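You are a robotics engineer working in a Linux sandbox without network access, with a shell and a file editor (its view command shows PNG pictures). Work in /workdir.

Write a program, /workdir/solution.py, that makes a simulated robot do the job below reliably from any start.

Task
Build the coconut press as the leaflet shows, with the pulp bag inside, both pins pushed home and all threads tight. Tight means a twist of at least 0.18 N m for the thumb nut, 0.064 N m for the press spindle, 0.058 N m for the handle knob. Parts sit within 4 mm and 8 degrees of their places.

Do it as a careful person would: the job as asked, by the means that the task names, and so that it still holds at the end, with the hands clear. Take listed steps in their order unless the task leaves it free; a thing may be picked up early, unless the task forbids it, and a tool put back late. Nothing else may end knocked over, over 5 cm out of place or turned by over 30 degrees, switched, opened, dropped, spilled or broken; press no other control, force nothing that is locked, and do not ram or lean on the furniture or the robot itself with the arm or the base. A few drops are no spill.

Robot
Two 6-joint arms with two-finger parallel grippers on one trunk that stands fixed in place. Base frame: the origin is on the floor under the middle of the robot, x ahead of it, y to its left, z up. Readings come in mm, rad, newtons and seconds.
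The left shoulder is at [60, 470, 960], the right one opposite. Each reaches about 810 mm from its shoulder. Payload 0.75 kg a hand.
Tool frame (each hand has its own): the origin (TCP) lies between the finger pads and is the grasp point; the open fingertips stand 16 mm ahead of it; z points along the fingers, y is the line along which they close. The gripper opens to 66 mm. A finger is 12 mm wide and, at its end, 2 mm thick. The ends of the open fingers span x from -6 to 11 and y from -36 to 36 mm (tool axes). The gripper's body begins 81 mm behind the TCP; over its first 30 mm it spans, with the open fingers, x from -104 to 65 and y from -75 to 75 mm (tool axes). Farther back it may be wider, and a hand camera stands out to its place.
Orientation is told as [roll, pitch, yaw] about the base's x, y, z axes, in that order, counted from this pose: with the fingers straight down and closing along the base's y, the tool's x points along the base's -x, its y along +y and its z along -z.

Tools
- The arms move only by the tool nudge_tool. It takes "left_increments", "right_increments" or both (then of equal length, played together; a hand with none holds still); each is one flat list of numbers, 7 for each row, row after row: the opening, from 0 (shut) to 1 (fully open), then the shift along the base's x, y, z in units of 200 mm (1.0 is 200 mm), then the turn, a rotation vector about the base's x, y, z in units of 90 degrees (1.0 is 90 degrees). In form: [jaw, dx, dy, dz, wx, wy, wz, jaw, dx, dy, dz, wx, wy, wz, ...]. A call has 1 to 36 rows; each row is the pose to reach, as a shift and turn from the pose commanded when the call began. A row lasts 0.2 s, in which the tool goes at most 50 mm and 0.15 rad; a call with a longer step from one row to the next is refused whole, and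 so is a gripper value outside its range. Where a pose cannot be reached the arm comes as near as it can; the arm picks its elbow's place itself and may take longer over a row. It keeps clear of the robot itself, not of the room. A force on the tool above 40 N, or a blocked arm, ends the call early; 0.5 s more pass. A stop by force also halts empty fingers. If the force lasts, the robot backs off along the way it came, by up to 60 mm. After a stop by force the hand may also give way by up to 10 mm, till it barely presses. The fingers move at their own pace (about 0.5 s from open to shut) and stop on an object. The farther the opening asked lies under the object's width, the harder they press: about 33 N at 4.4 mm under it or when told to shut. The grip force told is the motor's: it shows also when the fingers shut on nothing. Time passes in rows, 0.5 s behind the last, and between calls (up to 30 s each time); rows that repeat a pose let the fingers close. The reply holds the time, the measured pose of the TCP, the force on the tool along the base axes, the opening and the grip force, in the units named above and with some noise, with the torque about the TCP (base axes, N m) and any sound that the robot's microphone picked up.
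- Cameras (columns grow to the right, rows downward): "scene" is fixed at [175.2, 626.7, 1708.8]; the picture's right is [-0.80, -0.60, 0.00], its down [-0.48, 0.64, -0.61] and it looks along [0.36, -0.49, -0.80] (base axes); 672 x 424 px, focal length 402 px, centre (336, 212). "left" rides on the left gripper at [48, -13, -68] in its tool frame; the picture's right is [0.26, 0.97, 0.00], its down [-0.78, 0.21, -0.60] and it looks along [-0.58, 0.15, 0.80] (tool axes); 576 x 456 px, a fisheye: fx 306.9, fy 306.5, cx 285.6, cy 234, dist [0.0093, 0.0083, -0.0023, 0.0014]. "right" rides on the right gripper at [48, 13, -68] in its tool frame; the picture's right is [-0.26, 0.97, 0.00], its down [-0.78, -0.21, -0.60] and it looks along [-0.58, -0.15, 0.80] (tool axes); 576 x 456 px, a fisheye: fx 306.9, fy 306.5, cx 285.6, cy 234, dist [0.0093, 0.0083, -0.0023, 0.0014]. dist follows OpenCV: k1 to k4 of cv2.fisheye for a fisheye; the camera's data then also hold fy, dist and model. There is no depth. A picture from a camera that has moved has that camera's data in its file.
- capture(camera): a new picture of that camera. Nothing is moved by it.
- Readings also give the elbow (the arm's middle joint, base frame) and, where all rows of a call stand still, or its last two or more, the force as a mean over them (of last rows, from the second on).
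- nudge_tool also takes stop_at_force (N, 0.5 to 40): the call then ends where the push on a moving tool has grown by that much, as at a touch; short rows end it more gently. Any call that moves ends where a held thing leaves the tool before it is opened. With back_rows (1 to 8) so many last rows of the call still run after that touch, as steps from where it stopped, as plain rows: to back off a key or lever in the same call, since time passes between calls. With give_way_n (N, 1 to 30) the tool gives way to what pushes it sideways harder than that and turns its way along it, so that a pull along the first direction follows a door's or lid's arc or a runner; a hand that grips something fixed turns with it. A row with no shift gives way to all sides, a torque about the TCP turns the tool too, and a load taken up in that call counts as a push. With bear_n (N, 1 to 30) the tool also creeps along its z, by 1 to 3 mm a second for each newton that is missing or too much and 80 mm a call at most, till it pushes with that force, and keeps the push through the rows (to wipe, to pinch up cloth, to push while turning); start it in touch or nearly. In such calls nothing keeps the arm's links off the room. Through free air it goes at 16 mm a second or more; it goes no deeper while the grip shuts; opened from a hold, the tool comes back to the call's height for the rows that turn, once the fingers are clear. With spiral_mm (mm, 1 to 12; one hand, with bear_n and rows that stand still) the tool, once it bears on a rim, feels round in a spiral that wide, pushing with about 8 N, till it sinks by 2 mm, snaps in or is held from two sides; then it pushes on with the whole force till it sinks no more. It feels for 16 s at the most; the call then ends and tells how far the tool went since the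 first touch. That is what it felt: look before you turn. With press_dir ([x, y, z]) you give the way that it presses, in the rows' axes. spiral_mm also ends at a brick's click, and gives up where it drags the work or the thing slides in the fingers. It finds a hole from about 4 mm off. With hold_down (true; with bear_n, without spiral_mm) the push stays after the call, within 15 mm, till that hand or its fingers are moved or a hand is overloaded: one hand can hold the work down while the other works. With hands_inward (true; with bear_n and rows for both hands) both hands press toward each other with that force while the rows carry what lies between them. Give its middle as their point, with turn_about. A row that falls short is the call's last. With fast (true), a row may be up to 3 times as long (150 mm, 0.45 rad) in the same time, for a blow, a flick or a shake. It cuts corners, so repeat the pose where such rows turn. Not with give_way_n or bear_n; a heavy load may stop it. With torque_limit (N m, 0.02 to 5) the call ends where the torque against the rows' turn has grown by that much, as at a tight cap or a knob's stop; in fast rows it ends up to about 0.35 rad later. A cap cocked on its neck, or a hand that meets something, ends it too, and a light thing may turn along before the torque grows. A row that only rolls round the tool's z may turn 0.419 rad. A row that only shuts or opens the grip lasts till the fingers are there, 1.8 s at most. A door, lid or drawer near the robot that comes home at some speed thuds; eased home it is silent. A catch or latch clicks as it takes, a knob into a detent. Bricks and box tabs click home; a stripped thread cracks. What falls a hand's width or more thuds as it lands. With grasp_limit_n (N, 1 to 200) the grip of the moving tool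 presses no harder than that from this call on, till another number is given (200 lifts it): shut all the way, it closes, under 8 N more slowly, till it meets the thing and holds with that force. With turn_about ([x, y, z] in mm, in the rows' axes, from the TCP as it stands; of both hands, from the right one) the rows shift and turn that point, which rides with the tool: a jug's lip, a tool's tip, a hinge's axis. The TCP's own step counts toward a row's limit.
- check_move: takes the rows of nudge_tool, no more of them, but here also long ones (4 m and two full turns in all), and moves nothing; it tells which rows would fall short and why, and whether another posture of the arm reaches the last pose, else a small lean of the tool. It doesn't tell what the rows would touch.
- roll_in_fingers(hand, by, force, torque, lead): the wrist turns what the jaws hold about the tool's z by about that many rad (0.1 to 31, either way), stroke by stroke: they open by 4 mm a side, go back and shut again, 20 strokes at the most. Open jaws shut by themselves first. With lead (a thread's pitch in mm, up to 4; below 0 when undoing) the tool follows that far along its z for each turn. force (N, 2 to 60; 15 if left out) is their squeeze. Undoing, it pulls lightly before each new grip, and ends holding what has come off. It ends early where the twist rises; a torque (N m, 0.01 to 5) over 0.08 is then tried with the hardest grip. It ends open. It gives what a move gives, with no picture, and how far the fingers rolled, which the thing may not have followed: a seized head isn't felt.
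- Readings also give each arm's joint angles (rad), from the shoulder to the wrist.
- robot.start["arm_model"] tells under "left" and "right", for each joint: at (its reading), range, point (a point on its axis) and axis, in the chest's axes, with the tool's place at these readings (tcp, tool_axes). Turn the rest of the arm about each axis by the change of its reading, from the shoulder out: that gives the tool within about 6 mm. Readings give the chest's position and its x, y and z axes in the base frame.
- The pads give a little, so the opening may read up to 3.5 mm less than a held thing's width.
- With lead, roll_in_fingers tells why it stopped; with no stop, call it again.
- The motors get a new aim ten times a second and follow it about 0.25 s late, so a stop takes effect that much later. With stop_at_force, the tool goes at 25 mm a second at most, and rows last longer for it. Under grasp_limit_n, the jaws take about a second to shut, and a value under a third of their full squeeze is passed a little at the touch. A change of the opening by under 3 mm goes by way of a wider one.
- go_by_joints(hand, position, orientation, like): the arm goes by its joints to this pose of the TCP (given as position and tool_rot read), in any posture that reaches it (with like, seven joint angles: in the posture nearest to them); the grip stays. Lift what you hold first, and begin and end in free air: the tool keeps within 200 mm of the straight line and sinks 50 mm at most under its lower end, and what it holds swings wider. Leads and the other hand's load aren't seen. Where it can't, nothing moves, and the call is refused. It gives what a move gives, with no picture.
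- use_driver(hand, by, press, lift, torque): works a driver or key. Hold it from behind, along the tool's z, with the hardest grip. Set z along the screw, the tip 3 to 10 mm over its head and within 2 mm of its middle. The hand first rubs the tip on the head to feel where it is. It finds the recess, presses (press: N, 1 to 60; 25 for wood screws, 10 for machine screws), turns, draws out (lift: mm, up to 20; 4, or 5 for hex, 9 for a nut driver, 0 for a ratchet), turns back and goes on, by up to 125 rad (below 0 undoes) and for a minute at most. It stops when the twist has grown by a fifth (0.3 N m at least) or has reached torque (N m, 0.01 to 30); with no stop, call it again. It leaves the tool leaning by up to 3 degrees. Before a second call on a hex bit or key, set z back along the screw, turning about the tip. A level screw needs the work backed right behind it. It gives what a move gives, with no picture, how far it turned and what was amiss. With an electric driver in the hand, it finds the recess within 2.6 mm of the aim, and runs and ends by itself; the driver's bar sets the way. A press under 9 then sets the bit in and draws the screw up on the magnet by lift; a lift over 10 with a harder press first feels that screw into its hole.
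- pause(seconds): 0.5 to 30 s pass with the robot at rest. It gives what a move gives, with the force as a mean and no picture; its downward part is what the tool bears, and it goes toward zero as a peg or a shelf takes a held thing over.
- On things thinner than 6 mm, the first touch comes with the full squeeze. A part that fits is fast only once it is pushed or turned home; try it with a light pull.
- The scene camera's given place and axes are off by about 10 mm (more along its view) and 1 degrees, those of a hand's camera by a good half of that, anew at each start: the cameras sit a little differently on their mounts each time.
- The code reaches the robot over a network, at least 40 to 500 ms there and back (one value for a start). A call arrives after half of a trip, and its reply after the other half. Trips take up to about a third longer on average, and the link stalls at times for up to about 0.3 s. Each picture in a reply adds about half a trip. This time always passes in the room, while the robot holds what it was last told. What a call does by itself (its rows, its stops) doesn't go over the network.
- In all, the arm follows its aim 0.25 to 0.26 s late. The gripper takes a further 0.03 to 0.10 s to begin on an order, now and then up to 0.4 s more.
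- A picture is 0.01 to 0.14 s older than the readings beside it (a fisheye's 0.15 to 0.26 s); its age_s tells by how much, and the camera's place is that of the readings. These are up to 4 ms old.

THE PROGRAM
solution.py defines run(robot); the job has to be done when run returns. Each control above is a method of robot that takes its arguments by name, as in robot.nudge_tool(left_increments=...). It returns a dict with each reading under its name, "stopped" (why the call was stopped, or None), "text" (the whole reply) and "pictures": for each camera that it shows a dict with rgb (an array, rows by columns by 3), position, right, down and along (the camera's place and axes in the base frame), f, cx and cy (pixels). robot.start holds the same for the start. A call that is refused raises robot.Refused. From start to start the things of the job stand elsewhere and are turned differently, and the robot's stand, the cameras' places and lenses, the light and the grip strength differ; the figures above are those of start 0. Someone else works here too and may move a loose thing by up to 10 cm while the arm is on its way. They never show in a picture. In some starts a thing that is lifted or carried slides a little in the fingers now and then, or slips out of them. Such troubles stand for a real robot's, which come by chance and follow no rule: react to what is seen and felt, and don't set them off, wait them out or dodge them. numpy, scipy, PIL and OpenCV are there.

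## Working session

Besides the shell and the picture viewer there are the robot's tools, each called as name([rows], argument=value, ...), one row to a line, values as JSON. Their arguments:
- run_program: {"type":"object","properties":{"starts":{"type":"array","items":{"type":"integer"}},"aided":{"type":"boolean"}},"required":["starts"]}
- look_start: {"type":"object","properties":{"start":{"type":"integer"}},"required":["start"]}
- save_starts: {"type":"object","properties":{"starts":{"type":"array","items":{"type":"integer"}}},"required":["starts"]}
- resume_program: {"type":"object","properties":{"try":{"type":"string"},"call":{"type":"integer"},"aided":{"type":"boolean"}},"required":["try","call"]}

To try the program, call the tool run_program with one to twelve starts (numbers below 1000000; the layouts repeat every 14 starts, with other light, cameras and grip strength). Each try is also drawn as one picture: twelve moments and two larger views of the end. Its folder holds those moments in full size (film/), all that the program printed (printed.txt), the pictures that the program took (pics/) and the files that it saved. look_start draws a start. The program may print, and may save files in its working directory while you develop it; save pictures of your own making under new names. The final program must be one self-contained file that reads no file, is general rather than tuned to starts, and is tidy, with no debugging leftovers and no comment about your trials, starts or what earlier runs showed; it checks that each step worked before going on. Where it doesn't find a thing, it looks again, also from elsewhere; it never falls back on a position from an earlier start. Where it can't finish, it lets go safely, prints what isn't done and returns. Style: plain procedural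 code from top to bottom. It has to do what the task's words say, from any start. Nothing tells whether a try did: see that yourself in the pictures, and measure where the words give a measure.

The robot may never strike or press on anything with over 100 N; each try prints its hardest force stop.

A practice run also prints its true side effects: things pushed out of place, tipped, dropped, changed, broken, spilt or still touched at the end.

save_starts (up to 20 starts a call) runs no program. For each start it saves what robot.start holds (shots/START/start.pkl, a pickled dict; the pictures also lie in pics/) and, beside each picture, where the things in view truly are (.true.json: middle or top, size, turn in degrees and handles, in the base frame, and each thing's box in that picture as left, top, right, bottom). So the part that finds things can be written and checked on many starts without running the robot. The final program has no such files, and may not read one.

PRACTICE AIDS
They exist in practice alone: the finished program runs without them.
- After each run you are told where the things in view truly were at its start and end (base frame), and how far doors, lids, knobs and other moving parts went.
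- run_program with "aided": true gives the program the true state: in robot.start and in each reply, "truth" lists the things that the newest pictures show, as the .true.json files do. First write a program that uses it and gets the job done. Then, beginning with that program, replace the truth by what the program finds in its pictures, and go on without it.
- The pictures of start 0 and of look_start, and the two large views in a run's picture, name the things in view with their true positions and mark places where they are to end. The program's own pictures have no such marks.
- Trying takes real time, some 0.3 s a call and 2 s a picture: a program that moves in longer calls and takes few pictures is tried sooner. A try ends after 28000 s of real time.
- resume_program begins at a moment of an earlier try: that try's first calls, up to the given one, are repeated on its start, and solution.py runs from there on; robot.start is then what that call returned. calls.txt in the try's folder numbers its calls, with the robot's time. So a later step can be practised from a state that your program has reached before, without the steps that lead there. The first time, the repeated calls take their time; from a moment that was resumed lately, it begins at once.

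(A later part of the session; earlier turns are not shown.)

```bash
cd /workdir; cat src/i_build.py
```

```text
# ---------------------------------------------------------------- the steps of the leaflet

def seats(name):
    """The poses at which a part is in its place."""
    kind, base = name.split()[0], levelled(pose('base'), pose('base')[2, 3])
    column = 'column ' + name[-1]
    socket = base @ shift((*SOCKETS[int((name[-1] == '1') == RIG['swapped'])], 0))
    if kind == 'bar':
        tops = [at(pose(n), (0, 0, 175)) for n in ('column 1', 'column 2')]
        return [shift((*np.mean(tops, axis=0)[:2], base[2, 3] + 159.3)) @ turn(2, np.arctan2(*np.subtract(*tops)[1::-1]))]
    if kind == 'handle':
        return [shift(at(pose('spindle'), (0, 0, 73.5)) - 12 * UP) @ turn(2, yaw_of(pose('spindle')) + a) for a in (0, np.pi / 2)]
    return [{'column': lambda: socket @ shift(20.3 * UP),
             'pin': lambda: socket @ shift((0, 20.5, 45.8)) @ turn(0, np.pi / 2),
             'cup': lambda: base @ shift((*CUP_RING, 11)),
             'sieve': lambda: base @ shift((*CUP_RING, 30.5)),
             'pan': lambda: base @ shift((*MIDDLE, 63)),
             'dish': lambda: base @ shift((*MIDDLE, 67.5)),
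             'barrel': lambda: base @ shift((*MIDDLE, 71.5)),
             'bag': lambda: base @ shift((*MIDDLE, 72.5)),
             'disc': lambda: base @ shift((*MIDDLE, 112)),
             'washer': lambda: shift(at(pose(column), 175 * UP) - 18 * UP),
             'nut': lambda: shift(at(pose(column), 175 * UP) - 12 * UP),
             'spindle': lambda: shift(at(pose('bar'), 18 * UP) - FITS[kind][0] * UP),
             'knob': lambda: shift((at(pose('spindle'), 73.5 * UP) + at(pose('handle'), 12 * UP)) / 2)}[kind]()]


def entries(name):
    """The seats, moved sideways to the middle of the part that this one goes into."""
    outer = FITS[name.split()[0]][2][-1]
    if outer not in HAS_PLAY:
        return seats(name)
    mouth = at(pose(outer), shape_of(outer)['level'] * UP)
    return [shift((mouth - T[:3, 3]) * (0.7, 0.7, 0)) @ T for T in seats(name)]


ORDER = ['column 1', 'column 2', 'pin 1', 'pin 2', 'cup', 'sieve', 'pan', 'dish', 'barrel', 'bag', 'disc', 'bar',
         'washer 1', 'washer 2', 'nut 1', 'nut 2', 'spindle', 'handle', 'knob']


def set_down(h, place):
    name = held(h)
    goal = hover(h, lambda: [place], 0, [])
    slide_in(h, goal, 2, 3)
    let_go(h, ARM[h]['width'] + 1)


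def carry(name, h, grasp, width, place):
    pick(h, name, grasp, width)
    set_down(h, place)


def move_aside(name, keep_out=()):
    """Put a part down at another free place."""
    options = [(*best_grasp(name, pose(name), [place], 20 * UP), place) for place in free_spots(name, keep_out)]
    cost, *plan = min(options, key=lambda option: option[0], default=[np.inf])
    if not np.isfinite(cost):
        raise Failed('the %s cannot be moved aside' % name)
    note('clear', name)  #DEV
    carry(name, *plan)


def plan_drag():
    """Poses through which the base best goes toward the robot, between the boards, and the parts that lie in that lane."""
    def remoteness(U):
        points = np.array([(*MIDDLE, 220)] + [(x, y, z) for x, _ in SOCKETS for y, z in ((-25, 46), (33, 190))])
        left, right = [norm(apply(U, points) - SHOULDER[h], axis=1) for h in HANDS]
        return np.exp((np.r_[right[0], np.minimum(left, right)[1:]] - (540, 690, 640, 690, 640)) / 50).sum()

    T = pose('base')
    outlines = {name: apply(pose(name), shape_of(name)['edges'][:, :3]) for name in PART if not PART[name]['lost']}
    near = [name for name in ORDER if name in outlines and norm((pose(name) - T)[:2, 3]) < 400]
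    options = [(remoteness(T) - 0.3, [T, T], [])]
    for change in (0, -9, 9, -18, 18):
        turned = shift(T[:3, 3]) @ turn(2, RIG['first_yaw'] + change * DEG)
        x, y = apply(turned, oblong(112, 99, 0, n=(30, 30))[:, :3]).T[:2]
        sides = outlines['rack'][:, 1].max() + 15 - y.min(), outlines['board'][:, 1].min() - 15 - y.max()
        for margin in np.arange(-14, max(x.min() - table_front(), 20), 8):
            for aside in np.linspace(*sides, 6):
                goal = shift((table_front() + margin - x.min(), aside, 0)) @ turned
                lane = [twisted(T, share * twist_between(T, goal)) for share in (0.3, 0.65, 1, 1.1)]
                blocking = [name for name in near if distance(apply(inv(lane), outlines[name]), [box(112, 99, 0, 99)]).min() < 6]
                options.append((remoteness(goal) + len(blocking) + abs(change) / 40 + max(18 - margin, 0) / 16, lane, blocking))
    return min(options, key=lambda option: option[0])[1:]


def drag_socket(socket, way):
    """Take one socket of the base in the fingers and pull it; the soft arm must be urged well beyond the goal."""
    poses, widths, own = grasps('base')
    own[np.abs(at(poses[0], PAD)[:, 0] - socket[0]) > 50] = np.inf
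    costs = np.array([own + grasp_costs(h, 'base', pose('base'), way)[0] for h in HANDS])
    if not np.isfinite(costs.min()):
        return False
    h, grasp, width = HANDS[costs.min(1).argmin()], poses[0, costs.min(0).argmin()], widths[0]
    park(OTHER[h])
    reach_for(h, 'base', grasp, width, 2)
    set_jaw(h, 0)
    goal = tool(h)[:3, 3] + way
    for urge in (12, 18, 23, 28, 33):
        left = goal - tool(h)[:3, 3]
        note('  drag', left)  #DEV
        if left @ way > 5 * norm(way) and ARM[h]['width'] > width - 6:
            glide(h, shift(left * (1 + urge / norm(left))) @ tool(h), 6, True)
    let_go(h, width + 8)
    locate('base', [pose('base')])
    return True


def draw_base_near():
    """Walk the base toward the robot by its sockets, after moving aside what lies in its way."""
    lane, blocking = plan_drag()
    note('DRAG', pose('base')[:2, 3], lane[-2][:2, 3], RIG['first_yaw'] / DEG, yaw_of(lane[-2]) / DEG)  #DEV
    for name in blocking:
        move_aside(name, [('base', T) for T in lane])
    sockets = np.c_[SOCKETS, (0, 0)]
    for pull in range(6):
        ways = apply(lane[-2], sockets) - apply(pose('base'), sockets)
        left = norm(ways, axis=1)
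        if left.max() < 14 + 2 * pull:
            return
        for k in np.argsort(0.2 * apply(lane[-2], sockets)[:, 0] * (pull == 0) - left):
            if drag_socket(SOCKETS[k], ways[k] * min(1, (55 + abs(left[0] - left[1])) / left[k])):
                break


def plan_draw(h, name):
    """The best way to pull a long part round by one end: the point on it, the shift, and the tool's pose about the point."""
    poses, _, own = grasps(name)

    def awkwardness(U):
        return min(np.min(grasp_costs(h, name, U, 45 * UP) + own), 15) + inverse(h, U @ poses[:, own < 1.6])[1].min() / 25

    corner = shape_of(name)['edges'][:, :3].max(0)
    outline = oblong(*corner[:2], 4, n=(40, 5))[:, :3]
    T = levelled(pose(name), max(pose(name)[2, 3], ground(apply(pose(name), 0.7 * outline)[:, :2]).max()))
    tightest, options = min(gaps_to_room(apply(T[None], outline), 0, (name,)).min(), 0) - 1.5, []
    for end in (-1, 1):
        local = corner * (0.85 * end, 0, 1)
        point, arm = at(T, local), 1.3 * end * corner[0] * complex(*T[:2, 0])
        for way in np.vstack([ring(far, 0, n=12)[:, :3] for far in (25, 50, 80)]):
            path = np.array([shift(point + step) @ turn(2, np.angle(1 + complex(*step[:2]) / arm)) @ shift(-point) @ T
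                             for step in np.outer(np.linspace(0.15, 1.1, 8), way)])
            if way[:2] @ T[:2, 0] * end > -0.5 * norm(way) and gaps_to_room(apply(path, outline), 0, (name,)).min() > tightest:
                options.append((awkwardness(path[-2]) + norm(way) / 60, local, way))
    heading, tilt = np.array(np.meshgrid(ROUND, ANY_TILT)).reshape(2, -1) * DEG
    tools = tool_pose((0, 0, 0), heading, tilt) @ shift(-np.c_[3 + 4 * np.sign(tilt), 0 * tilt, 16 + 0 * tilt])
    worst = awkwardness(pose(name)) - 1
    for worth, local, way in sorted(options, key=lambda option: option[0]):
        if worth < worst:
            steps = at(pose(name), local) + [-5 * UP, 25 * UP, way - 5 * UP, way + 25 * UP]
            cost = sum(effort(h, shift(step) @ tools, 0, (name,)) for step in steps) + tilt ** 2
            if cost.min() < 9:
                note('DRAW', name, worst + 1, worth, cost.min(), local, way)  #DEV
                return local, way, tools[cost.argmin()]
    return None


def draw_by_end(h, name, local, way, attitude):
    """Pull one end of a long part over the table, with the shut fingertips on it."""
    park(OTHER[h])
    set_jaw(h, 30)
    travel(h, shift(at(pose(name), local) + 25 * UP) @ attitude)
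    if spot(sight(h), name, 2, 5):
        T = shift(at(pose(name), local)) @ attitude
        set_jaw(h, 0)
        glide(h, shift(2 * UP) @ T, 5)
        steps = [share * way - 13 * UP for share in np.linspace(0, 1, 16)] + [way, way + 15 * UP, way + 30 * UP]
        send(h, inverse(h, shift(steps[:1] + steps) @ T)[0])
        set_jaw(h, 40)
    locate(name, [pose(name), shift(way / 2) @ pose(name)])


def pair_up(kind):
    """Of two like parts, let the one farther left go to the socket farther left."""
    one, two = kind + ' 1', kind + ' 2'
    if (pose(one) - pose(two))[1, 3] * (seats('column 1')[0] - seats('column 2')[0])[1, 3] < 0:
        PART[one], PART[two] = PART[two], PART[one]


def plan_fetch(name):
    """The cheapest way to get the part into a hand that can put it in its place: cost, function and arguments."""
    kind, goals = name.split()[0], seats(name)
    lift = goals[0][:3, 2] * (FITS[kind][0] + 20)
    watch = 'base' if 'base' in FITS[kind][2] else None
    cost, h, grasp, width = best_grasp(name, pose(name), goals, lift, watch)
    plans = [(cost, pick, (h, name, grasp, width))]
    if cost > 7 and kind not in ('bag', 'washer', 'nut', 'knob'):
        cost, *plan = plan_hand_over(name, goals, lift, watch)
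        plans.append((cost + 1, hand_over, (name, *plan)))
    if cost > 7 and kind not in ('column', 'pin', 'spindle'):
        for place in free_spots(name):
            first, second = best_grasp(name, pose(name), [place], 20 * UP), best_grasp(name, place, goals, lift, watch)
            plans.append((max(first[0], second[0]) + 2 + 0.1 * second[0], carry, (name, *first[1:], place)))
    return min(plans, key=lambda plan: plan[0])


def clear_the_way(name):
    """Move aside the loose part that keeps the hands most from this one, or from its place."""
    places = [pose(name), seats(name)[0]]
    loose = [other for other in ORDER if other != name and not PART[other]['built'] and not PART[other]['lost']]
    loose = sorted(loose, key=lambda other: min(norm((pose(other) - T)[:2, 3]) for T in places) - 2 * shape_of(other)['radius'])[:4]
    for other in loose:
        PART[other]['lost'] = True
        cost = plan_fetch(name)[0]
        if cost < 12:
            break
    for each in loose:
        PART[each]['lost'] = False
    if loose and cost < 12:
        move_aside(other, [('unknown', shift((*T[:2, 3], TABLE))) for T in places + [pose(other)]])


def fetch(name):
    """Get the part into a hand that can put it in its place."""
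    h = nearer_hand(name)
    for _ in range(4 * (name in ('bar', 'handle'))):
        plan = np.min(grasp_costs(h, name, pose(name), 45 * UP) + grasps(name)[2]) > 5 and plan_draw(h, name)
        if not plan:
            break
        draw_by_end(h, name, *plan)
    for _ in range(3):
        cost, action, arguments = plan_fetch(name)
        if cost > 15:
            clear_the_way(name)
            cost, action, arguments = plan_fetch(name)
        note('PLAN', name, cost, action.__name__)  #DEV
        if np.isfinite(cost):
            action(*arguments)
        if PART[name]['holder']:
            return PART[name]['holder']
    raise Failed('no hand can take the %s to its place' % name)


def misfit(name):
    """How far a part is from its place: sideways, along its axis, and by angle."""
    off = inv(seats(name)[0]) @ pose(name)
    middle = at(off, (0, 0, shape_of(name)['edges'][:, 2].max() / 2))
    return norm(middle[:2]), off[2, 3], np.hypot(np.arccos(min(off[2, 2], 1)), (name == 'pan') * yaw_of(off))


def is_seated(name):
    """Whether the part is in its place, or on its thread. Parts that have play there are held to a closer measure."""
    kind, (aside, along, angle) = name.split()[0], misfit(name)
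    most_aside, most_angle = (3, 7 * DEG) if kind in HAS_PLAY else (7, 16 * DEG)
    return (not PART[name]['holder'] and aside < most_aside and angle < most_angle
            and -6 < along < (FITS[kind][0] - 1.5 if kind in THREADS else 3.5))


def eyes_on(name):
    return [h for h in HANDS if norm((tool(h) - pose(name))[:3, 3]) < 260]


def settle(h, goal):
    """Centre a part that has play in its place; it first nudges the one round it to the middle, if that stands aside."""
    name = held(h)
    guides = FITS[name][2]
    for eye in eyes_on(name):
        look(sight(eye), name, guides, 0.7, 2)
    way = (seats(name)[0] - pose(name))[:3, 3] * (1, 1, 0)
    nudge = (seats(name)[0] - entries(name)[0])[:3, 3]
    ways = [way + 3.7 * nudge / norm(nudge), way] if name in ('barrel', 'disc') and norm(nudge) > 1.4 else [way]
    note('  settle', way, nudge / 0.7)  #DEV
    if len(ways) > 1 or norm(way) > 0.9:
        here = shift((pose(name) - goal)[:3, 3] + 1.2 * UP) @ goal @ inv(PART[name]['T'])
        for way in ways:
            trim(h, shift(way) @ here, PART[name]['T'][:3, 3], 0.6, UP)


def inspect(name):
    """Look at a part that a hand has just let go of, from elsewhere if need be."""
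    seen = False
    for eye in eyes_on(name):
        seen |= spot(sight(eye), name, 0.3 if seen else 1.5, 4)
    if not seen and not spot(glance(pose(name)[:3, 3], 1)[0], name, 2, 4):
        PART[name]['doubt'] = True
        raise Failed('the %s is not seen where it was put' % name)


def install(name):
    """Bring a part to its place; the other hand's camera helps with parts that hide their place, and after a failure."""
    kind = name.split()[0]
    depth, _, guides = FITS[kind]
    if name == 'handle' and not PART[name]['holder']:
        find_square()
    h = PART[name]['holder'] or fetch(name)
    PART[name]['tries'] += 1
    goal = hover(h, lambda: entries(name), depth, [guide.replace('#', name[-1]) for guide in guides],
                 kind in ('pin', 'bag', 'disc', 'bar') or PART[name]['tries'] > 1, kind in THREADS)
    try:
        if kind in THREADS:
            start_thread(h, goal)
        elif kind in HAS_PLAY:
            slide_in(h, goal, 1.5, 3.5)
            settle(h, goal)
        else:
            slide_in(h, goal, 6 if kind == 'pin' else 3, 3.5)
    except Failed:
        if held(h):
            glide(h, shift((depth + 15 - offset(h, goal)[2]) * goal[:3, 2]) @ tool(h), 5, True)
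        raise
    let_go(h, ARM[h]['width'] + 1)
    inspect(name)
    note('PLACED', name, *misfit(name)[:2], misfit(name)[2] / DEG)  #DEV
    if not is_seated(name):
        PART[name]['doubt'] = True
        raise Failed('the %s does not sit in its place' % name)


def screw(name):
    """Turn the part home, stroke by stroke, till it feels tight in two grips running."""
    pitch, part, snug, done = THREADS[name.split()[0]][0], PART[name], False, False
    h, grasp, width, start, end = best_stroke(name, (pose(name)[2, 3], seats(name)[0][2, 3]))
    note('STROKE', h, np.arccos(-grasp[2, 2]) / DEG, (start - end) / DEG)  #DEV
    middle = at(grasp, PAD)
    park(OTHER[h])
    stand_upright(name, middle, start)
    reach_for(h, name, grasp, width)
    for _ in range(60):
        stand_upright(name, middle, start)
        trim(h, pose(name) @ grasp, PAD, 1.3)
        angle, tight = stroke(h, name, grasp, start, end, max(part['slack'], (misfit(name)[1] - 3) * 2 * np.pi / pitch))
        note('  stroke', pose(name)[:3, 3] - (0, 0, TABLE), misfit(name)[1], (start - angle) / DEG, part['slack'])  #DEV
        part.update(T=shift(pitch * (angle - start) / (2 * np.pi) * UP) @ pose(name), slack=part['slack'] + angle - start)
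        snug, done = tight, snug and tight and start - angle < 0.9
        if done:
            break
        set_jaw(h, gape(width))
        swing(h, pose(name)[:3, 3], grasp, angle, start)
        spot(sight(h), name, 1, 3)
    let_go(h, width)
    inspect(name)
    note('TIGHT', name, done, *misfit(name), part['slack'] / 2 / np.pi)  #DEV
    if not done or misfit(name)[1] > 3.5:
        raise Failed('the %s did not come tight in its place' % name)


def stand_upright(name, pivot, yaw):
    """A round part on its thread stands upright, and may be taken as turned to any angle."""
    PART[name]['T'] = shift(at(pose(name), pivot)) @ turn(2, yaw) @ shift(-pivot)


def find_square():
    """Turn the spindle's pose to the faces of its square, as close pictures show them."""
    yaws, matches, pics = np.arange(0, 90, 5) * DEG, 0, []
    for _ in range(3):
        pics.append(look_at(at(pose('spindle'), 68 * UP), 55, unlike=pics))
        if spot(steadied(pics[-1]), 'spindle', 0.5, 2):
            cov = np.diag([0.3, 0.3, 0.3, 0.002, 0.002, 0.01]) ** 2
            matches += np.array([fit(pics[-1:], 'square', pose('spindle') @ turn(2, yaw), cov)[2] for yaw in yaws]) ** 3
    mean = np.sum(matches * np.exp(4j * yaws))
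    if not mean:
        raise Failed('the square of the spindle was not seen')
    PART['spindle']['T'] = pose('spindle') @ turn(2, np.angle(mean) / 4)
    note('SQUARE', yaw_of(pose('spindle')) / DEG, np.int32(100 * matches))  #DEV


def recover():
    """After a failure, the base may have been pushed; empty hands open and rise."""
    if 'base' in PART:
        slacken('base', 1)
    for h in HANDS:
        if not held(h) and tool(h)[2, 3] < 1020:
            set_jaw(h, max(ARM[h]['width'] + 8, 30))
            glide(h, backed(tool(h), 25), 5, True)


def build_in(name):
    """One step of the leaflet."""
    if not is_seated(name):
        install(name)
    PART[name]['built'] = True
    if name.startswith('column'):
        tie(name, seats(name)[0], (0.4, 0.4, 0.6, 0.005, 0.005, 0.02))
    if name.split()[0] in THREADS:
        RIG.get('check', lambda *a: 0)('screw ' + name)  #DEV
        screw(name)


def likely_poses(name):
    """Where to begin looking for a part: where it was, or below if it fell, or in its place if it was near that."""
    T = pose(name)
    poses = [levelled(T, ground(T[None, :2, 3])[0]) if PART[name]['lost'] else T]
    return seats(name) + poses if PART[name]['tries'] and misfit(name)[0] < 15 else poses


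def persist(step, *arguments):
    """Do a step; after a failure, look again for what is in doubt and try anew."""
    for attempt in range(8):
        try:
            if attempt:
                recover()
            for name, part in list(PART.items()):
                if part['doubt'] or (part['lost'] and name in arguments):
                    if name.startswith('washer') and not part['doubt'] and not RIG.get('uncovered'):
                        move_aside('handle', [('handle', pose('handle'))])
                        RIG['uncovered'] = True
                    if not locate(name, likely_poses(name) if part['doubt'] else ()) and name in arguments:
                        raise Failed('the %s was not found' % name)
            return step(*arguments)
        except (Failed, RIG['robot'].Refused) as trouble:
            note('FAILED', trouble)  #DEV
            reason = str(trouble)
    raise Failed(reason)


def stand_clear():
    for h in HANDS:
        if held(h):
            lay_down(h)
    for h in sorted(HANDS, key=lambda h: -tool(h)[2, 3]):
        park(h)


def run(robot):
    start_up(robot)
    to_do = list(ORDER)
    try:
        persist(take_stock)
        persist(draw_base_near)
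        for name in ORDER:
            if name.endswith('1'):
                pair_up(name[:-2])
            persist(build_in, name)
            to_do.remove(name)
    except Failed as trouble:
        print('Stopped: %s. Not done: %s.' % (trouble, ', '.join(to_do)))
        recover()
    try:
        persist(stand_clear)
    except Failed as trouble:
        print('The hands are not clear: %s.' % trouble)
```

```bash
cd /workdir; cat src/g_hold.py src/h_fit.py
```

```text
# ---------------------------------------------------------------- choosing a grasp, and taking hold

BACK_OFF = 45.
ROUND, TWOFOLD, ONE_WAY = np.arange(0, 360, 15), (0, 180), (0,)
STEEP, ANY_TILT = np.arange(-45, 46, 5), np.arange(-70, 71, 5)


def hold(point, heading, width, cost=0., lean=0):
    """point: where the fingertips' lowest corner goes. lean: how far the fingers close off level. In degrees."""
    return shift(point) @ turn(2, heading * DEG) @ turn(0, lean * DEG), width, cost


def rim(radius, z, wall, angles=(90,), cost=0.):
    return [hold((radius * np.cos(a * DEG), radius * np.sin(a * DEG), z), a + way, wall, cost)
            for a in angles for way in (-90, 90)]


# For each kind: the turns that leave it alike, the tilts of the tool, the squeeze in N, and the holds.
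HOLDS = {
    'base': (ONE_WAY, STEEP, 200, [hold((*c, 32), a, 30) for c in SOCKETS for a in (0, 90, 180, 270)]),
    'column': (TWOFOLD, np.arange(-100, 101, 10), 200,
               [hold((0, 0, z), a, 14, abs(z - 70) / 60) for z in (52, 70, 90, 110, 122) for a in (0, 90)]),
    'pin': (ROUND, np.r_[-140:-19:5, 20:141:5], 200, [hold((0, 0, z), 0, 16, abs(z - 44) / 15) for z in (35, 44, 49)]),
    'cup': (ROUND, ANY_TILT, 15, [hold((0, 0, 16), 0, 53)] + rim(26, 16, 1.5, cost=1.5)),
    'sieve': (ROUND, ANY_TILT, 15, [hold((0, 0, 11), 0, 56.2)] + rim(26.5, 12, 3.2, cost=1)),
    'pan': (ONE_WAY, STEEP, 200, rim(57.4, 8, 1.8, range(-45, 226, 15))),
    'dish': (ROUND, STEEP, 200, rim(51.75, 15, 1.5)),
    'barrel': (ROUND, STEEP, 200, rim(46.45, 52, 1.7)),
    'bag': (ROUND, ANY_TILT, 200, [hold((0, 0, 42), 0, 16)]),
    'disc': (ROUND, ANY_TILT, 200, [hold((0, 0, 22), 0, 32)]),
    'bar': (TWOFOLD, ANY_TILT, 200, [hold((x, 0, 2.5 + 0.3 * abs(lean)), 0, 30, (x / 25) ** 2 + abs(lean) / 4, lean)
                                     for x in range(-45, 46, 15) for lean in (-15, -8, 0, 8, 15)]),
    'washer': (ROUND, ANY_TILT, 20, [hold((0, 0, 0.7), 0, 21.6)]),
    'nut': (ROUND, ANY_TILT, 20, [hold((0, 0, 2), 0, 27.4)]),
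    'spindle': (ROUND, np.arange(-130, 131, 5), 200,
                [hold((0, 0, 47), 0, 26.2), hold((0, 0, 52), 0, 26.2, 0.5), hold((0, 0, 22), 0, 13.8, 1.5)]),
    'handle': (TWOFOLD, ANY_TILT, 200, [hold((0, 0, 1.5), 0, 23.4)] + [
        hold((x, 0, 1.5 + 0.2 * abs(lean)), 0, 14, abs(x) / 50 + abs(lean) / 4, lean)
        for x in (-45, -25, 25, 45) for lean in (-15, 0, 15)]),
    'knob': (ROUND, ANY_TILT, 20, [hold((0, 0, 3), 0, 24)]),
}


def grasps(name):
    """Tool poses in the part's frame, by like turn and by grasp, with each grasp's width and cost."""
    kind = name.split()[0]
    turns, tilts, _, holds = HOLDS[kind]
    places, widths, costs = zip(*holds)
    tilts = tilts * DEG
    rise = np.outer((16 - PAD[2]) * np.abs(np.cos(tilts)) + 5 * np.abs(np.sin(tilts)), UP)
    poses = np.vstack([place @ tool_pose(rise, 0, tilts) @ shift(-PAD) for place in places])
    slant = {'pin': 0.7 * (tilts < 0), 'column': 1.5 * np.cos(tilts - 0.1) ** 4}.get(kind, np.minimum(2.5 * tilts ** 2, 4))
    return turn(2, np.multiply(turns, DEG))[:, None] @ poses, np.repeat(widths, len(tilts)), np.add.outer(costs, slant).ravel()


def gape(width):
    return min(width + 13, FULL_OPEN)


def backed(T, far, upward=True):
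    """Tool poses drawn back, and up in the plane between the fingers."""
    way = upward * (UP - T[..., :3, 1] * T[..., 2:3, 1]) - T[..., :3, 2]
    return shift(far * way / (norm(way, axis=-1, keepdims=True) + 1e-9)) @ T


def grasp_costs(h, name, T, lift, watch=None):
    """The cost of each grasp for coming to the part at that pose, and for moving it from there by lift."""
    poses, widths, _ = grasps(name)
    costs, part = np.zeros(poses.shape[:2]), PART[name]
    PART[name] = dict(part, T=T, holder=None, lost=False)
    for width in set(widths):
        tools = (T @ poses[:, widths == width]).reshape(-1, 4, 4)
        cost = effort(h, tools, width + 7)
        for share, U, opening, skip in ((0.5, backed(tools, 12), gape(width), ()), (0.5, backed(tools, BACK_OFF), gape(width), ()),
                                        (0.3, shift(lift / 2) @ tools, width, (name,)), (0.5, shift(lift) @ tools, width, (name,))):
            fine = np.isfinite(cost)
            cost[fine] += share * effort(h, U[fine], opening, skip)
        if watch:
            cost[fine] += blindness(h, shift(0.8 * lift) @ tools[fine], watch)
        costs[:, widths == width] = cost.reshape(len(poses), -1)
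    PART[name] = part
    return costs


def reach_for(h, name, grasp, width, tolerance=1.):
    """Bring the open fingers round the part, looking at it on the way."""
    set_jaw(h, max(gape(width), 40))
    expected, upward = pose(name) @ grasp, not held(OTHER[h])
    travel(h, backed(expected, BACK_OFF, upward))
    for far in (BACK_OFF, 17):
        if far < BACK_OFF:
            set_jaw(h, gape(width))
            glide(h, backed(pose(name) @ grasp, far, upward))
        if not spot(sight(h), name, far / 25, far / 10) and far == BACK_OFF:
            PART['base']['doubt'], PART[name]['doubt'] = PART[name]['built'], not PART[name]['holder']
            raise Failed('the %s is not where it was' % name)
        if norm(at(pose(name) @ grasp, PAD) - at(expected, PAD)) > 12:
            raise Failed('the %s has moved' % name)
    T = pose(name) @ grasp
    glide(h, T, 5)
    trim(h, T, PAD, tolerance)


def grip(h, name, grasp, width):
    """Shut the fingers on the part, which settles between them."""
    off = twist_between(np.eye(4), inv(tool(h) @ shift(PAD)) @ pose(name) @ grasp @ shift(PAD)) * (1, 0, 1, 0, 1, 0)
    set_jaw(h, 0, HOLDS[name.split()[0]][2])
    note('grip', name, ARM[h]['width'], width, off[:3])  #DEV
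    if not -4.5 < ARM[h]['width'] - width < (7 if width < 5 else 3):
        let_go(h, width)
        PART[name]['doubt'] = True
        raise Failed('the fingers missed the %s' % name)
    put(name, twisted(shift(PAD), off) @ shift(-PAD) @ inv(grasp), (0.3, 0.3, 0.3, 0, 0, 0), h)
    loosen(name, np.array([0.7, 1.3 * (width < 5), 0.7, 0.02, 0.03, 0.02]) + abs(grasp[2, 1]) * np.array([6, 6, 6, 0.6, 0, 0.5]), PAD)
    PART[name].update(width=min(ARM[h]['width'], width), built=False)


def lose(name):
    put(name, pose(name), LOOSE)
    PART[name].update(lost=True, doubt=True)
    raise Failed('the %s slipped out of the fingers' % name)


def is_held(pic, name):
    """Feel for the part in the fingers and look at it: it may have slid, and a squat one may have swung across them."""
    h = pic['hand']
    if ARM[h]['width'] < PART[name]['width'] - 4:
        return False
    if name.split()[0] in ('nut', 'knob'):
        across = pic['tool'] @ shift((4, 0, 12)) @ turn(1, (-np.pi / 2, np.pi / 2)) @ shift(-7.5 * UP)
        match, _, T = ranked([fit([pic], name, T, np.diag(LOOSE ** 2))[::-1] for T in across])[0]
        if match > max(measure(pic, name)[0] + 0.08, 0.78):
            note('SWIVEL', name, match)  #DEV
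            put(name, inv(pic['tool']) @ T, LOOSE / 3, h)
    return spot(pic, name, 1.5, 4) or spot(pic, name, 7)


def check_hold(h):
    """Make sure that the hand still has its part. Gives the picture."""
    name, pic = held(h), sight(h)
    if not is_held(pic, name) and ARM[h]['width'] < max(PART[name]['width'] - 4, 3):
        lose(name)
    return pic


def let_go(h, width, far=BACK_OFF):
    """Open the fingers and draw them back."""
    if held(h):
        put(held(h), pose(held(h)), LOOSE * (0.5, 0.5, 0.5, 0.3, 0.3, 0.3))
    T, upward = tool(h), not held(OTHER[h])
    slacken('base', 0.7 * (norm((T - pose('base'))[:2, 3]) < 150))
    set_jaw(h, width + 8)
    glide(h, backed(T, 18, upward), 5)
    set_jaw(h, max(gape(width), 30))
    glide(h, backed(T, far, upward))


def pick(h, name, grasp, width):
    park(OTHER[h])
    reach_for(h, name, grasp, width)
    grip(h, name, grasp, width)
    T, (aside, along, _) = tool(h), misfit(name) if PART[name]['tries'] else (np.inf,) * 3
    way = seats(name)[0][:3, 2] * max(FITS[name.split()[0]][0] + 18 - along, 15) if aside < 8 else 43 * UP
    for far in np.linspace(0, norm(way), 4 if name.startswith('column') or aside < 8 else 2)[1:]:
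        glide(h, shift(far * way / norm(way)) @ T, 6, True)
    if not is_held(sight(h), name) and (name != 'bag' or ARM[h]['width'] < 6):
        glide(h, shift(5 * way / norm(way)) @ T, 6, True)
        lose(name)


def best_grasp(name, start, goals, lift, watch=None):
    """The cheapest hand and grasp to take the part from start to one of the goals: cost, hand, grasp and width."""
    poses, widths, own = grasps(name)
    options = []
    for h in HANDS:
        cost = grasp_costs(h, name, start, 45 * UP) + own
        if np.isfinite(cost).any():
            cost = cost + np.min([grasp_costs(h, name, goal, lift, watch).min(0) for goal in goals], axis=0)
        i, k = np.unravel_index(cost.argmin(), cost.shape)
        options.append((cost[i, k], h, poses[i, k], widths[k]))
    note('grasp', name, [(o[1], round(float(o[0]), 1), round(np.arccos(-o[2][2, 2]) / DEG)) for o in options])  #DEV
    return min(options, key=lambda option: option[0])


def free_spots(name, keep_out=(), rest=np.eye(4)):
    """Poses on level ground with room for the part and the fingers, where both hands reach them or the nearer one does."""
    spots, form = np.dstack([MAP, ground(MAP)])[::2, ::2], shape_of(name)
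    floor, half = spots[..., 2].copy(), int(form['radius'] / CELL / 2) + 4
    room = 3 * np.minimum(spots[..., 0] - table_front() - 4, 540 - np.abs(spots[..., 1]))
    for other, T in [(n, pose(n)) for n, part in PART.items() if n != name and not part['lost']] + list(keep_out):
        solids = shape_of(other)['solids'][other in ('rack', 'board'):]
        room = np.minimum(room, distance(apply(inv(T), spots), solids - (0, 0, 0, 0, 0, 80, 0)))
    far = [norm(spots - SHOULDER[h], axis=-1) for h in (nearer_hand(name), OTHER[nearer_hand(name)])]
    both, one = np.maximum(*far), np.abs(far[0] - 440)
    yaws, out = np.unique(np.arange(0, 180, 30) * (form['turns'] if rest[2, 2] > 0.99 else 2)), []
    for lie in turn(2, yaws * DEG) @ rest:
        patch = np.zeros((2 * half + 1,) * 2, np.uint8)
        cv2.fillConvexPoly(patch, np.int32(surround(name, lie, 7)[:, 1::-1] / CELL / 2 + half + 0.5), 1)
        gap = cv2.erode(room, patch) * (cv2.dilate(floor, patch) == cv2.erode(floor, patch))
        cost = np.where(gap > 5, 4 * np.maximum(28 - gap, 0), np.inf)
        for aim in [both, one] + [both, both, both, one] * (len(yaws) == 1):
            if np.isfinite(cost.min()):
                best = spots.reshape(-1, 3)[np.argmin(cost + aim)]
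                cost[norm(spots - best, axis=-1) < 45] = np.inf
                out.append(shift(best) @ lie)
    return out


def nearer_hand(name):
    return min(HANDS, key=lambda h: norm(pose(name)[:3, 3] - SHOULDER[h]))


def lay_down(h):
    """Lay what the hand holds on a free place; a small part may be let go aslant, as it rights itself."""
    name = held(h)
    size = shape_of(name)['radius']
    places = np.reshape(free_spots(name, (), rests_of(name, size > 30)[-1]), (-1, 1, 1, 4, 4))
    turns, slants = turn(2, DEG * np.array(HOLDS[name.split()[0]][0]))[:, None], np.linspace(-1, 1, 7)
    swivels = shift(PAD) @ turn(1, slants * min(20 / size, 0.8)) @ shift(-PAD)
    tools = (shift(np.outer(1 + 6 * np.abs(slants), UP)) @ places @ turns @ inv(PART[name]['T']) @ swivels).reshape(-1, 4, 4)
    cost = effort(h, tools, ARM[h]['width'] + 8, (name,)) + strain(h, shift(30 * UP) @ tools)
    cost += np.resize(6 * np.abs(slants), len(cost))
    if not np.isfinite(cost).any():
        raise Failed('there is no place to lay down the %s' % name)
    note('LAY', name, cost.min(), tools[cost.argmin()][:3, 3])  #DEV
    park(OTHER[h])
    travel(h, shift(30 * UP) @ tools[cost.argmin()])
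    glide(h, tools[cost.argmin()], 5, True)
    let_go(h, ARM[h]['width'] + 1)
    PART[name]['doubt'] = True


def table_front():
    return pose('rack')[0, 3] - 200


def plan_hand_over(name, goals, lift, watch):
    """A grasp for each hand, and a pose in the air at which the part goes from the one to the other."""
    poses, widths, own = grasps(name)
    meetings = np.tile(np.eye(4), (900, 1, 1))
    meetings[:, :3, :3] = Rotation.random(900, random_state=1).as_matrix()
    meetings = shift((330, 0, 1020)) @ meetings @ shift(-at(poses, PAD).mean((0, 1)))
    behind = np.hstack([at(poses[0], (3, 0, z)) for z in (9, -20)])
    behind[:, [0, 3]] *= len(poses) < 3
    crowding = 4 * np.exp(-norm(behind[:, None] - behind, axis=-1) / 30)
    best = (np.inf,)
    for h in HANDS:
        first = grasp_costs(h, name, pose(name), 45 * UP) + own
        second = np.min([grasp_costs(OTHER[h], name, goal, lift, watch).min(0) for goal in goals], axis=0) + own
        pairs = first.min(0)[:, None] + second
        for k, m in zip(*np.unravel_index(np.argsort(pairs + crowding, axis=None)[:500], pairs.shape)):
            if pairs[k, m] + 1.5 >= best[0]:
                continue
            giving = poses[first[:, k].argmin(), k]
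            gaps = np.min([gap_between(hand_balls(h, backed(giving, a, False)[None], widths[k] + 8),
                                       hand_balls(OTHER[h], backed(poses[:, m], b, False), gape(widths[m]) + b / 3))
                           for a, b in ((0, 0), (25, 0), (0, 20), (0, BACK_OFF))], axis=0)
            for j in np.argsort(-gaps)[:min(np.sum(gaps > 3), 3)]:
                both = (h, giving), (OTHER[h], poses[j, m])
                cost = pairs[k, m] + 4 * np.exp(-gaps[j] / 7) + sum(
                    strain(hand, backed(meetings @ grasp, far, False)) / 2 + 0.2 * (1 + (meetings @ grasp)[:, 2, 2]) ** 2
                    for hand, grasp in both for far in (0, BACK_OFF))
                for i in np.argsort(cost)[:5]:
                    arms = [balls(hand, inverse(hand, meetings[i:i + 1] @ grasp)[0], 30) for hand, grasp in both]
                    if cost[i] < best[0] and min(gaps_to_room(*arm, (name,)).min() for arm in arms) > 25 and gap_between(*arms) > -3:
                        best = cost[i], h, giving, widths[k], meetings[i], poses[j, m], widths[m]
                        note('  meet', cost[i], gaps[j], at(giving, PAD), giving[:3, 2], at(poses[j, m], PAD), poses[j, m][:3, 2])  #DEV
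    return best


def hand_over(name, h, giving, first_width, meeting, taking, width):
    pick(h, name, giving, first_width)
    travel(h, meeting @ inv(PART[name]['T']))
    check_hold(h)
    reach_for(OTHER[h], name, taking, width)
    grip(OTHER[h], name, taking, width)
    let_go(h, first_width)
    park(h)
    check_hold(OTHER[h])


# ---------------------------------------------------------------- putting parts in their places

# For each kind: how far it goes into its place, by how many degrees it may be rocked there, and the parts that guide it.
FITS = {'column': (39, 3, ['base']), 'pin': (35.5, 4, ['base', 'column #']), 'cup': (3, 4, ['base']),
        'sieve': (10, 4, ['base', 'cup']), 'pan': (8, 4, ['base']), 'dish': (15, 3, ['base', 'pan']),
        'barrel': (23, 3, ['base', 'dish']), 'bag': (68, 4, ['barrel']), 'disc': (29, 6, ['barrel']),
        'bar': (40, 1, ['column 1', 'column 2']), 'washer': (22, 12, ['column #']), 'nut': (16, 12, ['column #']),
        'spindle': (22, 8, ['bar']), 'handle': (24, 10, ['spindle']), 'knob': (11, 12, ['spindle', 'handle'])}
HAS_PLAY = ('cup', 'sieve', 'pan', 'dish', 'barrel', 'bag', 'disc')
# For each threaded kind: its pitch, its number of turns, the squeeze in N for tightening it, and the twist in N m that it gets.
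THREADS = {'nut': (1.25, 6, 32, 0.28), 'spindle': (4, 4, 19, 0.14), 'knob': (1, 6, 19, 0.13)}


def look(pic, name, guides, *steps):
    """Correct a held part and its guides by a picture. Tells whether the place for it was seen."""
    if not spot(pic, name, 0.5) and name in HAS_PLAY + ('bar',):
        spot(pic, name, 2.5)
    return any([pic['base']] + [spot(pic, guide, *steps[:1 if guide.startswith('column') else 2])
                                for guide in guides if guide != 'base'])


def hover(h, find_goals, depth, guides, watched=False, to_turn=False):
    """Hold the part just outside its place, lined up by pictures of it and of the guides. Gives the goal."""
    name = held(h)
    turns = turn(2, DEG * np.array(HOLDS[name.split()[0]][0]))

    def tools(height):
        return (np.array(find_goals())[:, None] @ turns @ shift(height * UP) @ inv(PART[name]['T'])).reshape(-1, 4, 4)

    cost = sum(effort(h, T, ARM[h]['width'] + 6, (name,), 7) for T in (tools(1), tools(depth + 14), backed(tools(0), 20)))
    cost += blindness(h, tools(depth + 10), 'base') * ('base' in guides)
    if not np.isfinite(cost.min()):
        lay_down(h)
        raise Failed('the %s could not be put in as it was held' % name)
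    k = widest_arc(cost)[1] if to_turn else cost.argmin()
    park(OTHER[h])
    travel(h, tools(depth + (20 if np.isfinite(strain(h, tools(depth + 20)[k])) else 14))[k])
    seen = look(check_hold(h), name, guides, 1, 3) or not guides
    glide(h, tools(depth + 9)[k], 5)
    place, way = at(find_goals()[0], 0.7 * depth * UP), (tools(0)[k] - tool(h))[:3, 3]
    views = side_views(OTHER[h], place, guides + [name], way) if watched or not seen else []
    for view in views:
        travel(OTHER[h], view)
        seen |= look(sight(OTHER[h]), name, guides, 0.5, 2)
    if not seen:
        PART['base']['doubt'] = True
        raise Failed('the place for the %s was not seen' % name)
    eye = OTHER[h] if views else h
    if not views:
        look(sight(eye), name, guides, 0.5)
    glide(h, tools(depth + 4)[k], 5)
    for _ in range(bool(guides) + bool(views)):
        look(sight(eye), name, guides, 0.2)
        trim(h, tools(depth + 3)[k], PART[name]['T'][:3, 3], 0.5, find_goals()[0][:3, 2])
        note('  lined', twist_between(tools(depth + 3)[k], tool(h)) / np.repeat([1, DEG], 3))  #DEV
    return tools(0)[k] @ PART[name]['T']


def offset(h, goal):
    """Where the held part is, in the frame of its goal."""
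    return at(inv(goal), pose(held(h))[:3, 3])


def wiggle(h, goal, radius, push):
    """Rub the part round in a spiral and rock it about its axis, while leaning on it."""
    name, share = held(h), np.linspace(0, 1, 30)
    size = np.minimum(1.5 * share + 0.15, np.minimum(1, 6 * (1 - share)))
    path = np.c_[radius * size * np.cos(19 * share), radius * size * np.sin(19 * share), np.full(30, offset(h, goal)[2] - push)]
    rock = FITS[name.split()[0]][1] * DEG * np.sqrt(radius / 2.2) * np.sin(4 * np.pi * share)
    poses = goal @ shift(path) @ turn(2, rock) @ inv(PART[name]['T'])
    send(h, np.vstack([joints(h), inverse(h, poses[np.isfinite(strain(h, poses))])[0]]))


def slide_in(h, goal, push=4., slack=1.2, stride=7.):
    """Lower the held part along its axis till it is home, and wiggle it where it sticks."""
    stuck = 0
    while True:
        before = offset(h, goal)[2]
        aim = max(before - stride, -push)
        glide(h, goal @ shift(aim * UP) @ inv(PART[held(h)]['T']), 2.5, True)
        after = offset(h, goal)[2]
        note('  slide', offset(h, goal), aim)  #DEV
        if after < slack and aim < -push / 2:
            return
        if before - after < 0.35 * (before - aim):
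            stuck += 1
            if stuck > 4:
                raise Failed('the %s does not go in' % held(h))
            if stuck == 2:
                check_hold(h)
            wiggle(h, goal, 0.6 + 0.8 * stuck, push + stuck)
            note('  wiggled', offset(h, goal))  #DEV


def widest_arc(costs):
    """Among costs round a circle, the best run for a clockwise stroke: its worth, first index and number of steps."""
    worth = np.array([np.cumsum(1 - np.roll(costs[::-1], first + 1)[:21] / 4) for first in range(len(costs))])
    first, steps = np.unravel_index(worth.argmax(), worth.shape)
    return worth.max(), first, steps


def swing(h, centre, grasp, start, end, drop=0.):
    """Carry the tool round the upright axis through centre, from one angle to another. Tells whether it got there."""
    shares = np.linspace(0, 1, int(abs(end - start) / 0.14) + 2)[1:]
    poses = shift(centre - np.outer(drop * shares, UP)) @ turn(2, start + (end - start) * shares) @ grasp
    return send(h, inverse(h, poses)[0])


def best_stroke(name, heights):
    """The hand, grasp and angles that turn the standing part farthest at each of the heights."""
    poses, widths, own = grasps(name)
    options, part = [], PART[name]
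    for h in HANDS:
        costs = []
        for height in heights:
            PART[name] = dict(part, T=shift((*part['T'][:2, 3], height)))
            costs.append(effort(h, (PART[name]['T'] @ poses).reshape(-1, 4, 4), gape(widths[0]), (name,)).reshape(poses.shape[:2]))
        for k, cost in enumerate(np.max(costs, axis=0).T):
            worth, first, steps = widest_arc(cost)
            options.append((worth - 2 * own[k], h, poses[0, k], widths[k], ROUND[first] * DEG, (ROUND[first] - ROUND[steps]) * DEG))
    PART[name] = part
    return max(options, key=lambda option: option[0])[1:]


def start_thread(h, goal):
    """Slide the held part onto its thread and give it a first turn."""
    name = held(h)
    pitch, turns = THREADS[name.split()[0]][:2]
    goal, grasp, start = shift(pitch * turns * UP) @ goal, inv(PART[name]['T']), yaw_of(goal)
    free = np.isfinite(effort(h, goal @ turn(2, -ROUND * DEG) @ grasp, ARM[h]['width'] + 8, (name,), 7))
    angle = ROUND[np.clip(np.argmin(np.r_[free, False]) - 2, 1, 12)] * DEG
    slide_in(h, goal, 4, 2.5)
    swing(h, pose(name)[:3, 3] - 3 * UP, inv(PART[name]['T']), start, start - angle, 1)
    PART[name]['slack'] = 2 * np.pi * (turns - 0.03) - angle
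    note('  started', offset(h, goal), np.argmin(free), twist_on(h))  #DEV


def twist_on(h):
    """The twist against a clockwise turn about the upright, as the last joint feels it with little friction."""
    return forward(h, ARM[h]['read'])[:3, 2] @ RIG['reply'][h + '_moment'] / tool(h)[2, 2]


def stroke(h, name, grasp, start, end, slack):
    """Grip the part and turn it: lightly through the slack, else in short steps. Gives the angle and whether it is tight."""
    pitch, _, squeeze, wanted = THREADS[name.split()[0]]
    centre, angle, twists = pose(name)[:3, 3], start, [0, 0]
    if slack > 0.3:
        squeeze, end = 16, max(end, start - slack)
    set_jaw(h, 0, squeeze)
    while angle > end + 0.02 and min(twists[-2:]) < wanted:
        step = min(0.06 if twists[-1] > 0.6 * wanted else max(slack, 0.2), angle - end)
        drop = pitch * step / (2 * np.pi)
        free = swing(h, centre - 1.5 * UP, grasp, angle, angle - step, drop)
        centre, angle = centre - drop * UP, angle - step
        twists.append(twist_on(h))
        off = twist_between(shift(centre) @ turn(2, angle) @ grasp, tool(h))
        note('    step', step, twists[-1], off[:3], off[5] / DEG, ARM[h]['width'])  #DEV
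        if not free or norm(off[:2]) > 3.5:
            angle += off[5]
            break
    return angle, min(twists[-2:]) >= wanted
```

```bash
cd /workdir; cat dev/harness.py; cat dev/D; cat dev/R; cat dev/L; cat dev/ed.py
```

```text
"""dev wrapper: logs calls, streams replies to calls.pkl, saves checkpoints"""
import os,sys
os.environ['OMP_NUM_THREADS']=os.environ['OPENBLAS_NUM_THREADS']='1'
import re,glob,types,pickle,time,numpy as np,cv2,traceback
np.set_printoptions(precision=1,suppress=True,linewidth=220)
def source(): return ''.join(open(f).read() for f in sorted(glob.glob('/workdir/src/[a-y]_*.py')))
def load(path=None):
    m=types.ModuleType('sol');sys.modules['sol']=m
    if path: open(path,'w').write(source());exec(compile(source(),os.path.abspath(path),'exec'),m.__dict__)
    else:
        for f in sorted(glob.glob('/workdir/src/[a-y]_*.py')): exec(compile(open(f).read(),f,'exec'),m.__dict__)
    return m
def fmt(a): return ' '.join('%.2f'%x if isinstance(x,(float,np.floating)) else str(x) for x in a)
class Tap:
    def __init__(s,robot,S,n=0):
        s.robot=robot;s.start=robot.start;s.Refused=robot.Refused;s.f=open('calls.pkl','wb');s.n=n;open('n0','w').write(str(n));s.log=open('log.txt','w');s.t=robot.start.get('t',0);s.S=S;s.truth=robot.start.get('truth')
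        s.put('start',{},robot.start);S.note=s.note
    def note(s,*a,seen=None):
        if seen:
            if not seen[3]: return
            with open('seen.pkl','ab') as f: pickle.dump((s.n,seen[1],seen[3],seen[2],seen[0]['camera'],np.float32(s.S.expected_edges(*seen[:3])[0])),f)
        print('%d %.0f'%(s.n,s.t),fmt(a),file=s.log,flush=True)
    def put(s,name,kw,r):
        r=dict(r);r['pictures']={c:{**p,'rgb':cv2.imencode('.png',p['rgb'])[1]} for c,p in (r.get('pictures') or {}).items()}
        pickle.dump((name,kw,r),s.f);s.f.flush()
    def __getattr__(s,name):
        def call(**kw):
            r=getattr(s.robot,name)(**kw);s.n+=1;s.t=r.get('t',s.t);s.truth=r.get('truth',s.truth);s.put(name,kw,r)
            for l in r.get('text','').split('\n'):
                if not re.match(r'(stops so far|t:|left_|right_|chest|taken|(left|right) joints allow|$)',l): s.note('TEXT',l[:170])
            return r
        return call
    def checkpoint(s,tag):
        S=s.S;os.makedirs('ck',exist_ok=True);s.note('CHECKPOINT',tag,'cpu',time.process_time())
        np.save(f'ck/{s.n}.npy',key(S.RIG['reply']))
        pickle.dump(({k:v for k,v in S.RIG.items() if k not in('robot','after','check')},S.ARM,S.PART,S.FILTER),open(f'ck/{s.n}.pkl','wb'))
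def restore(S,path,robot):
    for d,v in zip((S.RIG,S.ARM,S.PART,S.FILTER),pickle.load(open(path,'rb'))): d.clear();d.update(v)
    S.RIG['robot']=robot
def rundir(run): return glob.glob(f'/workdir/runs/{run}')[0]
def calls(run,decode=True):
    with open(rundir(run)+'/calls.pkl','rb') as f:
        while True:
            try: name,kw,r=pickle.load(f)
            except Exception: return
            if decode:
                for p in r['pictures'].values(): p['rgb']=cv2.imdecode(p['rgb'],1)
            yield name,kw,r
class Replay:
    """feeds recorded replies back; moves are matched loosely, captures in order"""
    class Refused(Exception): pass
    class End(BaseException): pass
    def __init__(s,run,S,n=0):
        s.L=list(calls(run,False));s.n=n;s.start=s.get(n);S.note=lambda *a,**k:print(s.n,fmt(a))
    def get(s,n):
        r=dict(s.L[n][2]);r['pictures']={c:{**p,'rgb':cv2.imdecode(p['rgb'],1)} for c,p in r['pictures'].items()};s.truth=r.get('truth');return r
    def __getattr__(s,name):
        def call(**kw):
            if name=='go_by_joints' and s.L[s.n+1][0]!=name: raise s.Refused()
            s.n+=1
            if s.n>=len(s.L) or s.L[s.n][0]!=name: raise s.End(f'diverged at {s.n}: {name}')
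            return s.get(s.n)
        return call
def packed(pics): return [{**{k:v for k,v in p.items() if k not in('grain','clear')},'rgb':cv2.imencode('.png',p['rgb'])[1]} for p in pics]
def unpacked(S,pics):
    for p in pics: p['rgb']=cv2.imdecode(p['rgb'],1);S.attend(p)
    return pics

def begin(robot,run=None,n=0):
    S=load('sol.py');tap=Tap(robot,S,n)
    if run: restore(S,rundir(run)+f'/ck/{n}.pkl',tap);S.take_reply(robot.start) if 'left_width' in robot.start else 0
    else: S.start_up(tap)
    return S,tap
def stream(path):
    with open(path,'rb') as f:
        while True:
            try: yield pickle.load(f)
            except Exception: return
def short(e): return '%s: %s @ %s'%(type(e).__name__,e,' '.join('%s:%d'%(f.name,f.lineno) for f in traceback.extract_tb(e.__traceback__)[1:]))
def guarded(f):
    def run(robot):
        try: f(robot)
        except Exception as e: print(short(e))
    return run

def go(robot,upto='knob',frm=None):
    """the steps of run(), with checkpoints"""
    frm=whence(robot);S,tap=begin(robot,*(frm or ()));S.RIG['check']=tap.checkpoint
    for p in S.PART.values(): p.setdefault('tries',0)
    if os.path.exists('/workdir/dev/hook.py'): exec(open('/workdir/dev/hook.py').read(),S.__dict__)
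    if not frm: S.persist(S.take_stock)
    if not S.RIG.get('drawn'): tap.checkpoint('drag');S.persist(S.draw_base_near);S.RIG['drawn']=1
    for n in S.ORDER[:S.ORDER.index(upto)+1]:
        if not S.PART[n].get('tight' if n.split()[0] in S.THREADS else 'built'):
            tap.checkpoint(n)
            if n[-1]=='1' and not S.PART[n]['built']: S.pair_up(n[:-2])
            S.persist(S.build_in,n);S.PART[n]['tight']=True
    S.persist(S.stand_clear);tap.checkpoint('end');return S,tap

def key(r): return np.r_[r['left_position'],r['right_position'],r['left_width'],r['right_width'],100*np.array(r['right_tool_rot'])]
def whence(robot):
    """the checkpoint whose readings are nearest to robot.start"""
    if robot.start.get('t',1)<0.5: return None
    if 'left_position' not in robot.start: return eval(open('/workdir/dev/ck').read())
    fs=glob.glob('/workdir/runs/*/ck/*.npy');k=key(robot.start);f=min(sorted(fs),key=lambda f:np.linalg.norm(np.load(f)-k))
    return f.split('/')[-3],int(os.path.basename(f)[:-4])
bash par.sh dry.py 2>&1 | cut -c1-400 | sed -E 's/ [a-z]+[12]?:p[0-5]\b//g'
#!/bin/bash
# R run : short report
for d in /workdir/runs/$1*/; do echo "== $(basename $d)"; grep -E "PLACED|FAILED|TEXT|LOCATE|STOCK|STOPPED|wiggled|clear|TIGHT" $d/log.txt | python3 -c "
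import sys,re
o=[]
for l in sys.stdin:
    w=l.split()
    if w[2]=='PLACED':
        a,b,c=map(float,w[-3:]);o.append(''.join(w[3:-3])+'@'+w[0]+('(%.1f,%.1f,%.0f)'%(a,b,c) if a>1.5 or abs(b)>1.5 or c>2.5 else ''))
    elif w[2]=='wiggled': o.append('~')
    else: o.append('<'+re.sub(r' +',' ',' '.join(w[:1]+w[2:]))[:90]+'>')
print(' '.join(o).replace('~ ','~')[:${2:-900}])"; done
#!/bin/bash
# L run from to [pattern]
awk -v a=$2 -v b=${3:-99999} '$1>=a && $1<=b' /workdir/runs/${1/_/_start}/log.txt | grep -v "saw fingers\|saw rack\|saw board" | grep -E "${4:-.}" | sed 's/\[ */[/g; s/  */ /g; s/ \]/]/g' | cut -d' ' -f1,3- | cut -c1-200
import glob,re
def _f(k): return glob.glob(f'/workdir/src/{k}_*.py')[0]
def rep(k,a,b,n=1):
    s=open(_f(k)).read();assert s.count(a)>=1 and (n==0 or s.count(a)==n),(k,a,s.count(a));open(_f(k),'w').write(s.replace(a,b))
def fn(k,name,new):
    """replace a whole top-level function"""
    s=open(_f(k)).read();a=s.index('\ndef '+name+'(')+1;m=re.search(r'\n\n\n(?=\S)',s[a:]);b=a+m.end() if m else len(s)
    open(_f(k),'w').write(s[:a]+(new.strip('\n')+('\n\n\n' if m else '\n\n') if new else '')+s[b:])

def sh(name,new):
    s=open(_f('b')).read();a=s.index("    '%s': shape("%name);b=a+1+re.search(r"\n(    '\w+': shape|\})",s[a:]).start()
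    open(_f('b'),'w').write(s[:a]+"    '%s': shape(%s),\n"%(name,new)+s[b:])
```

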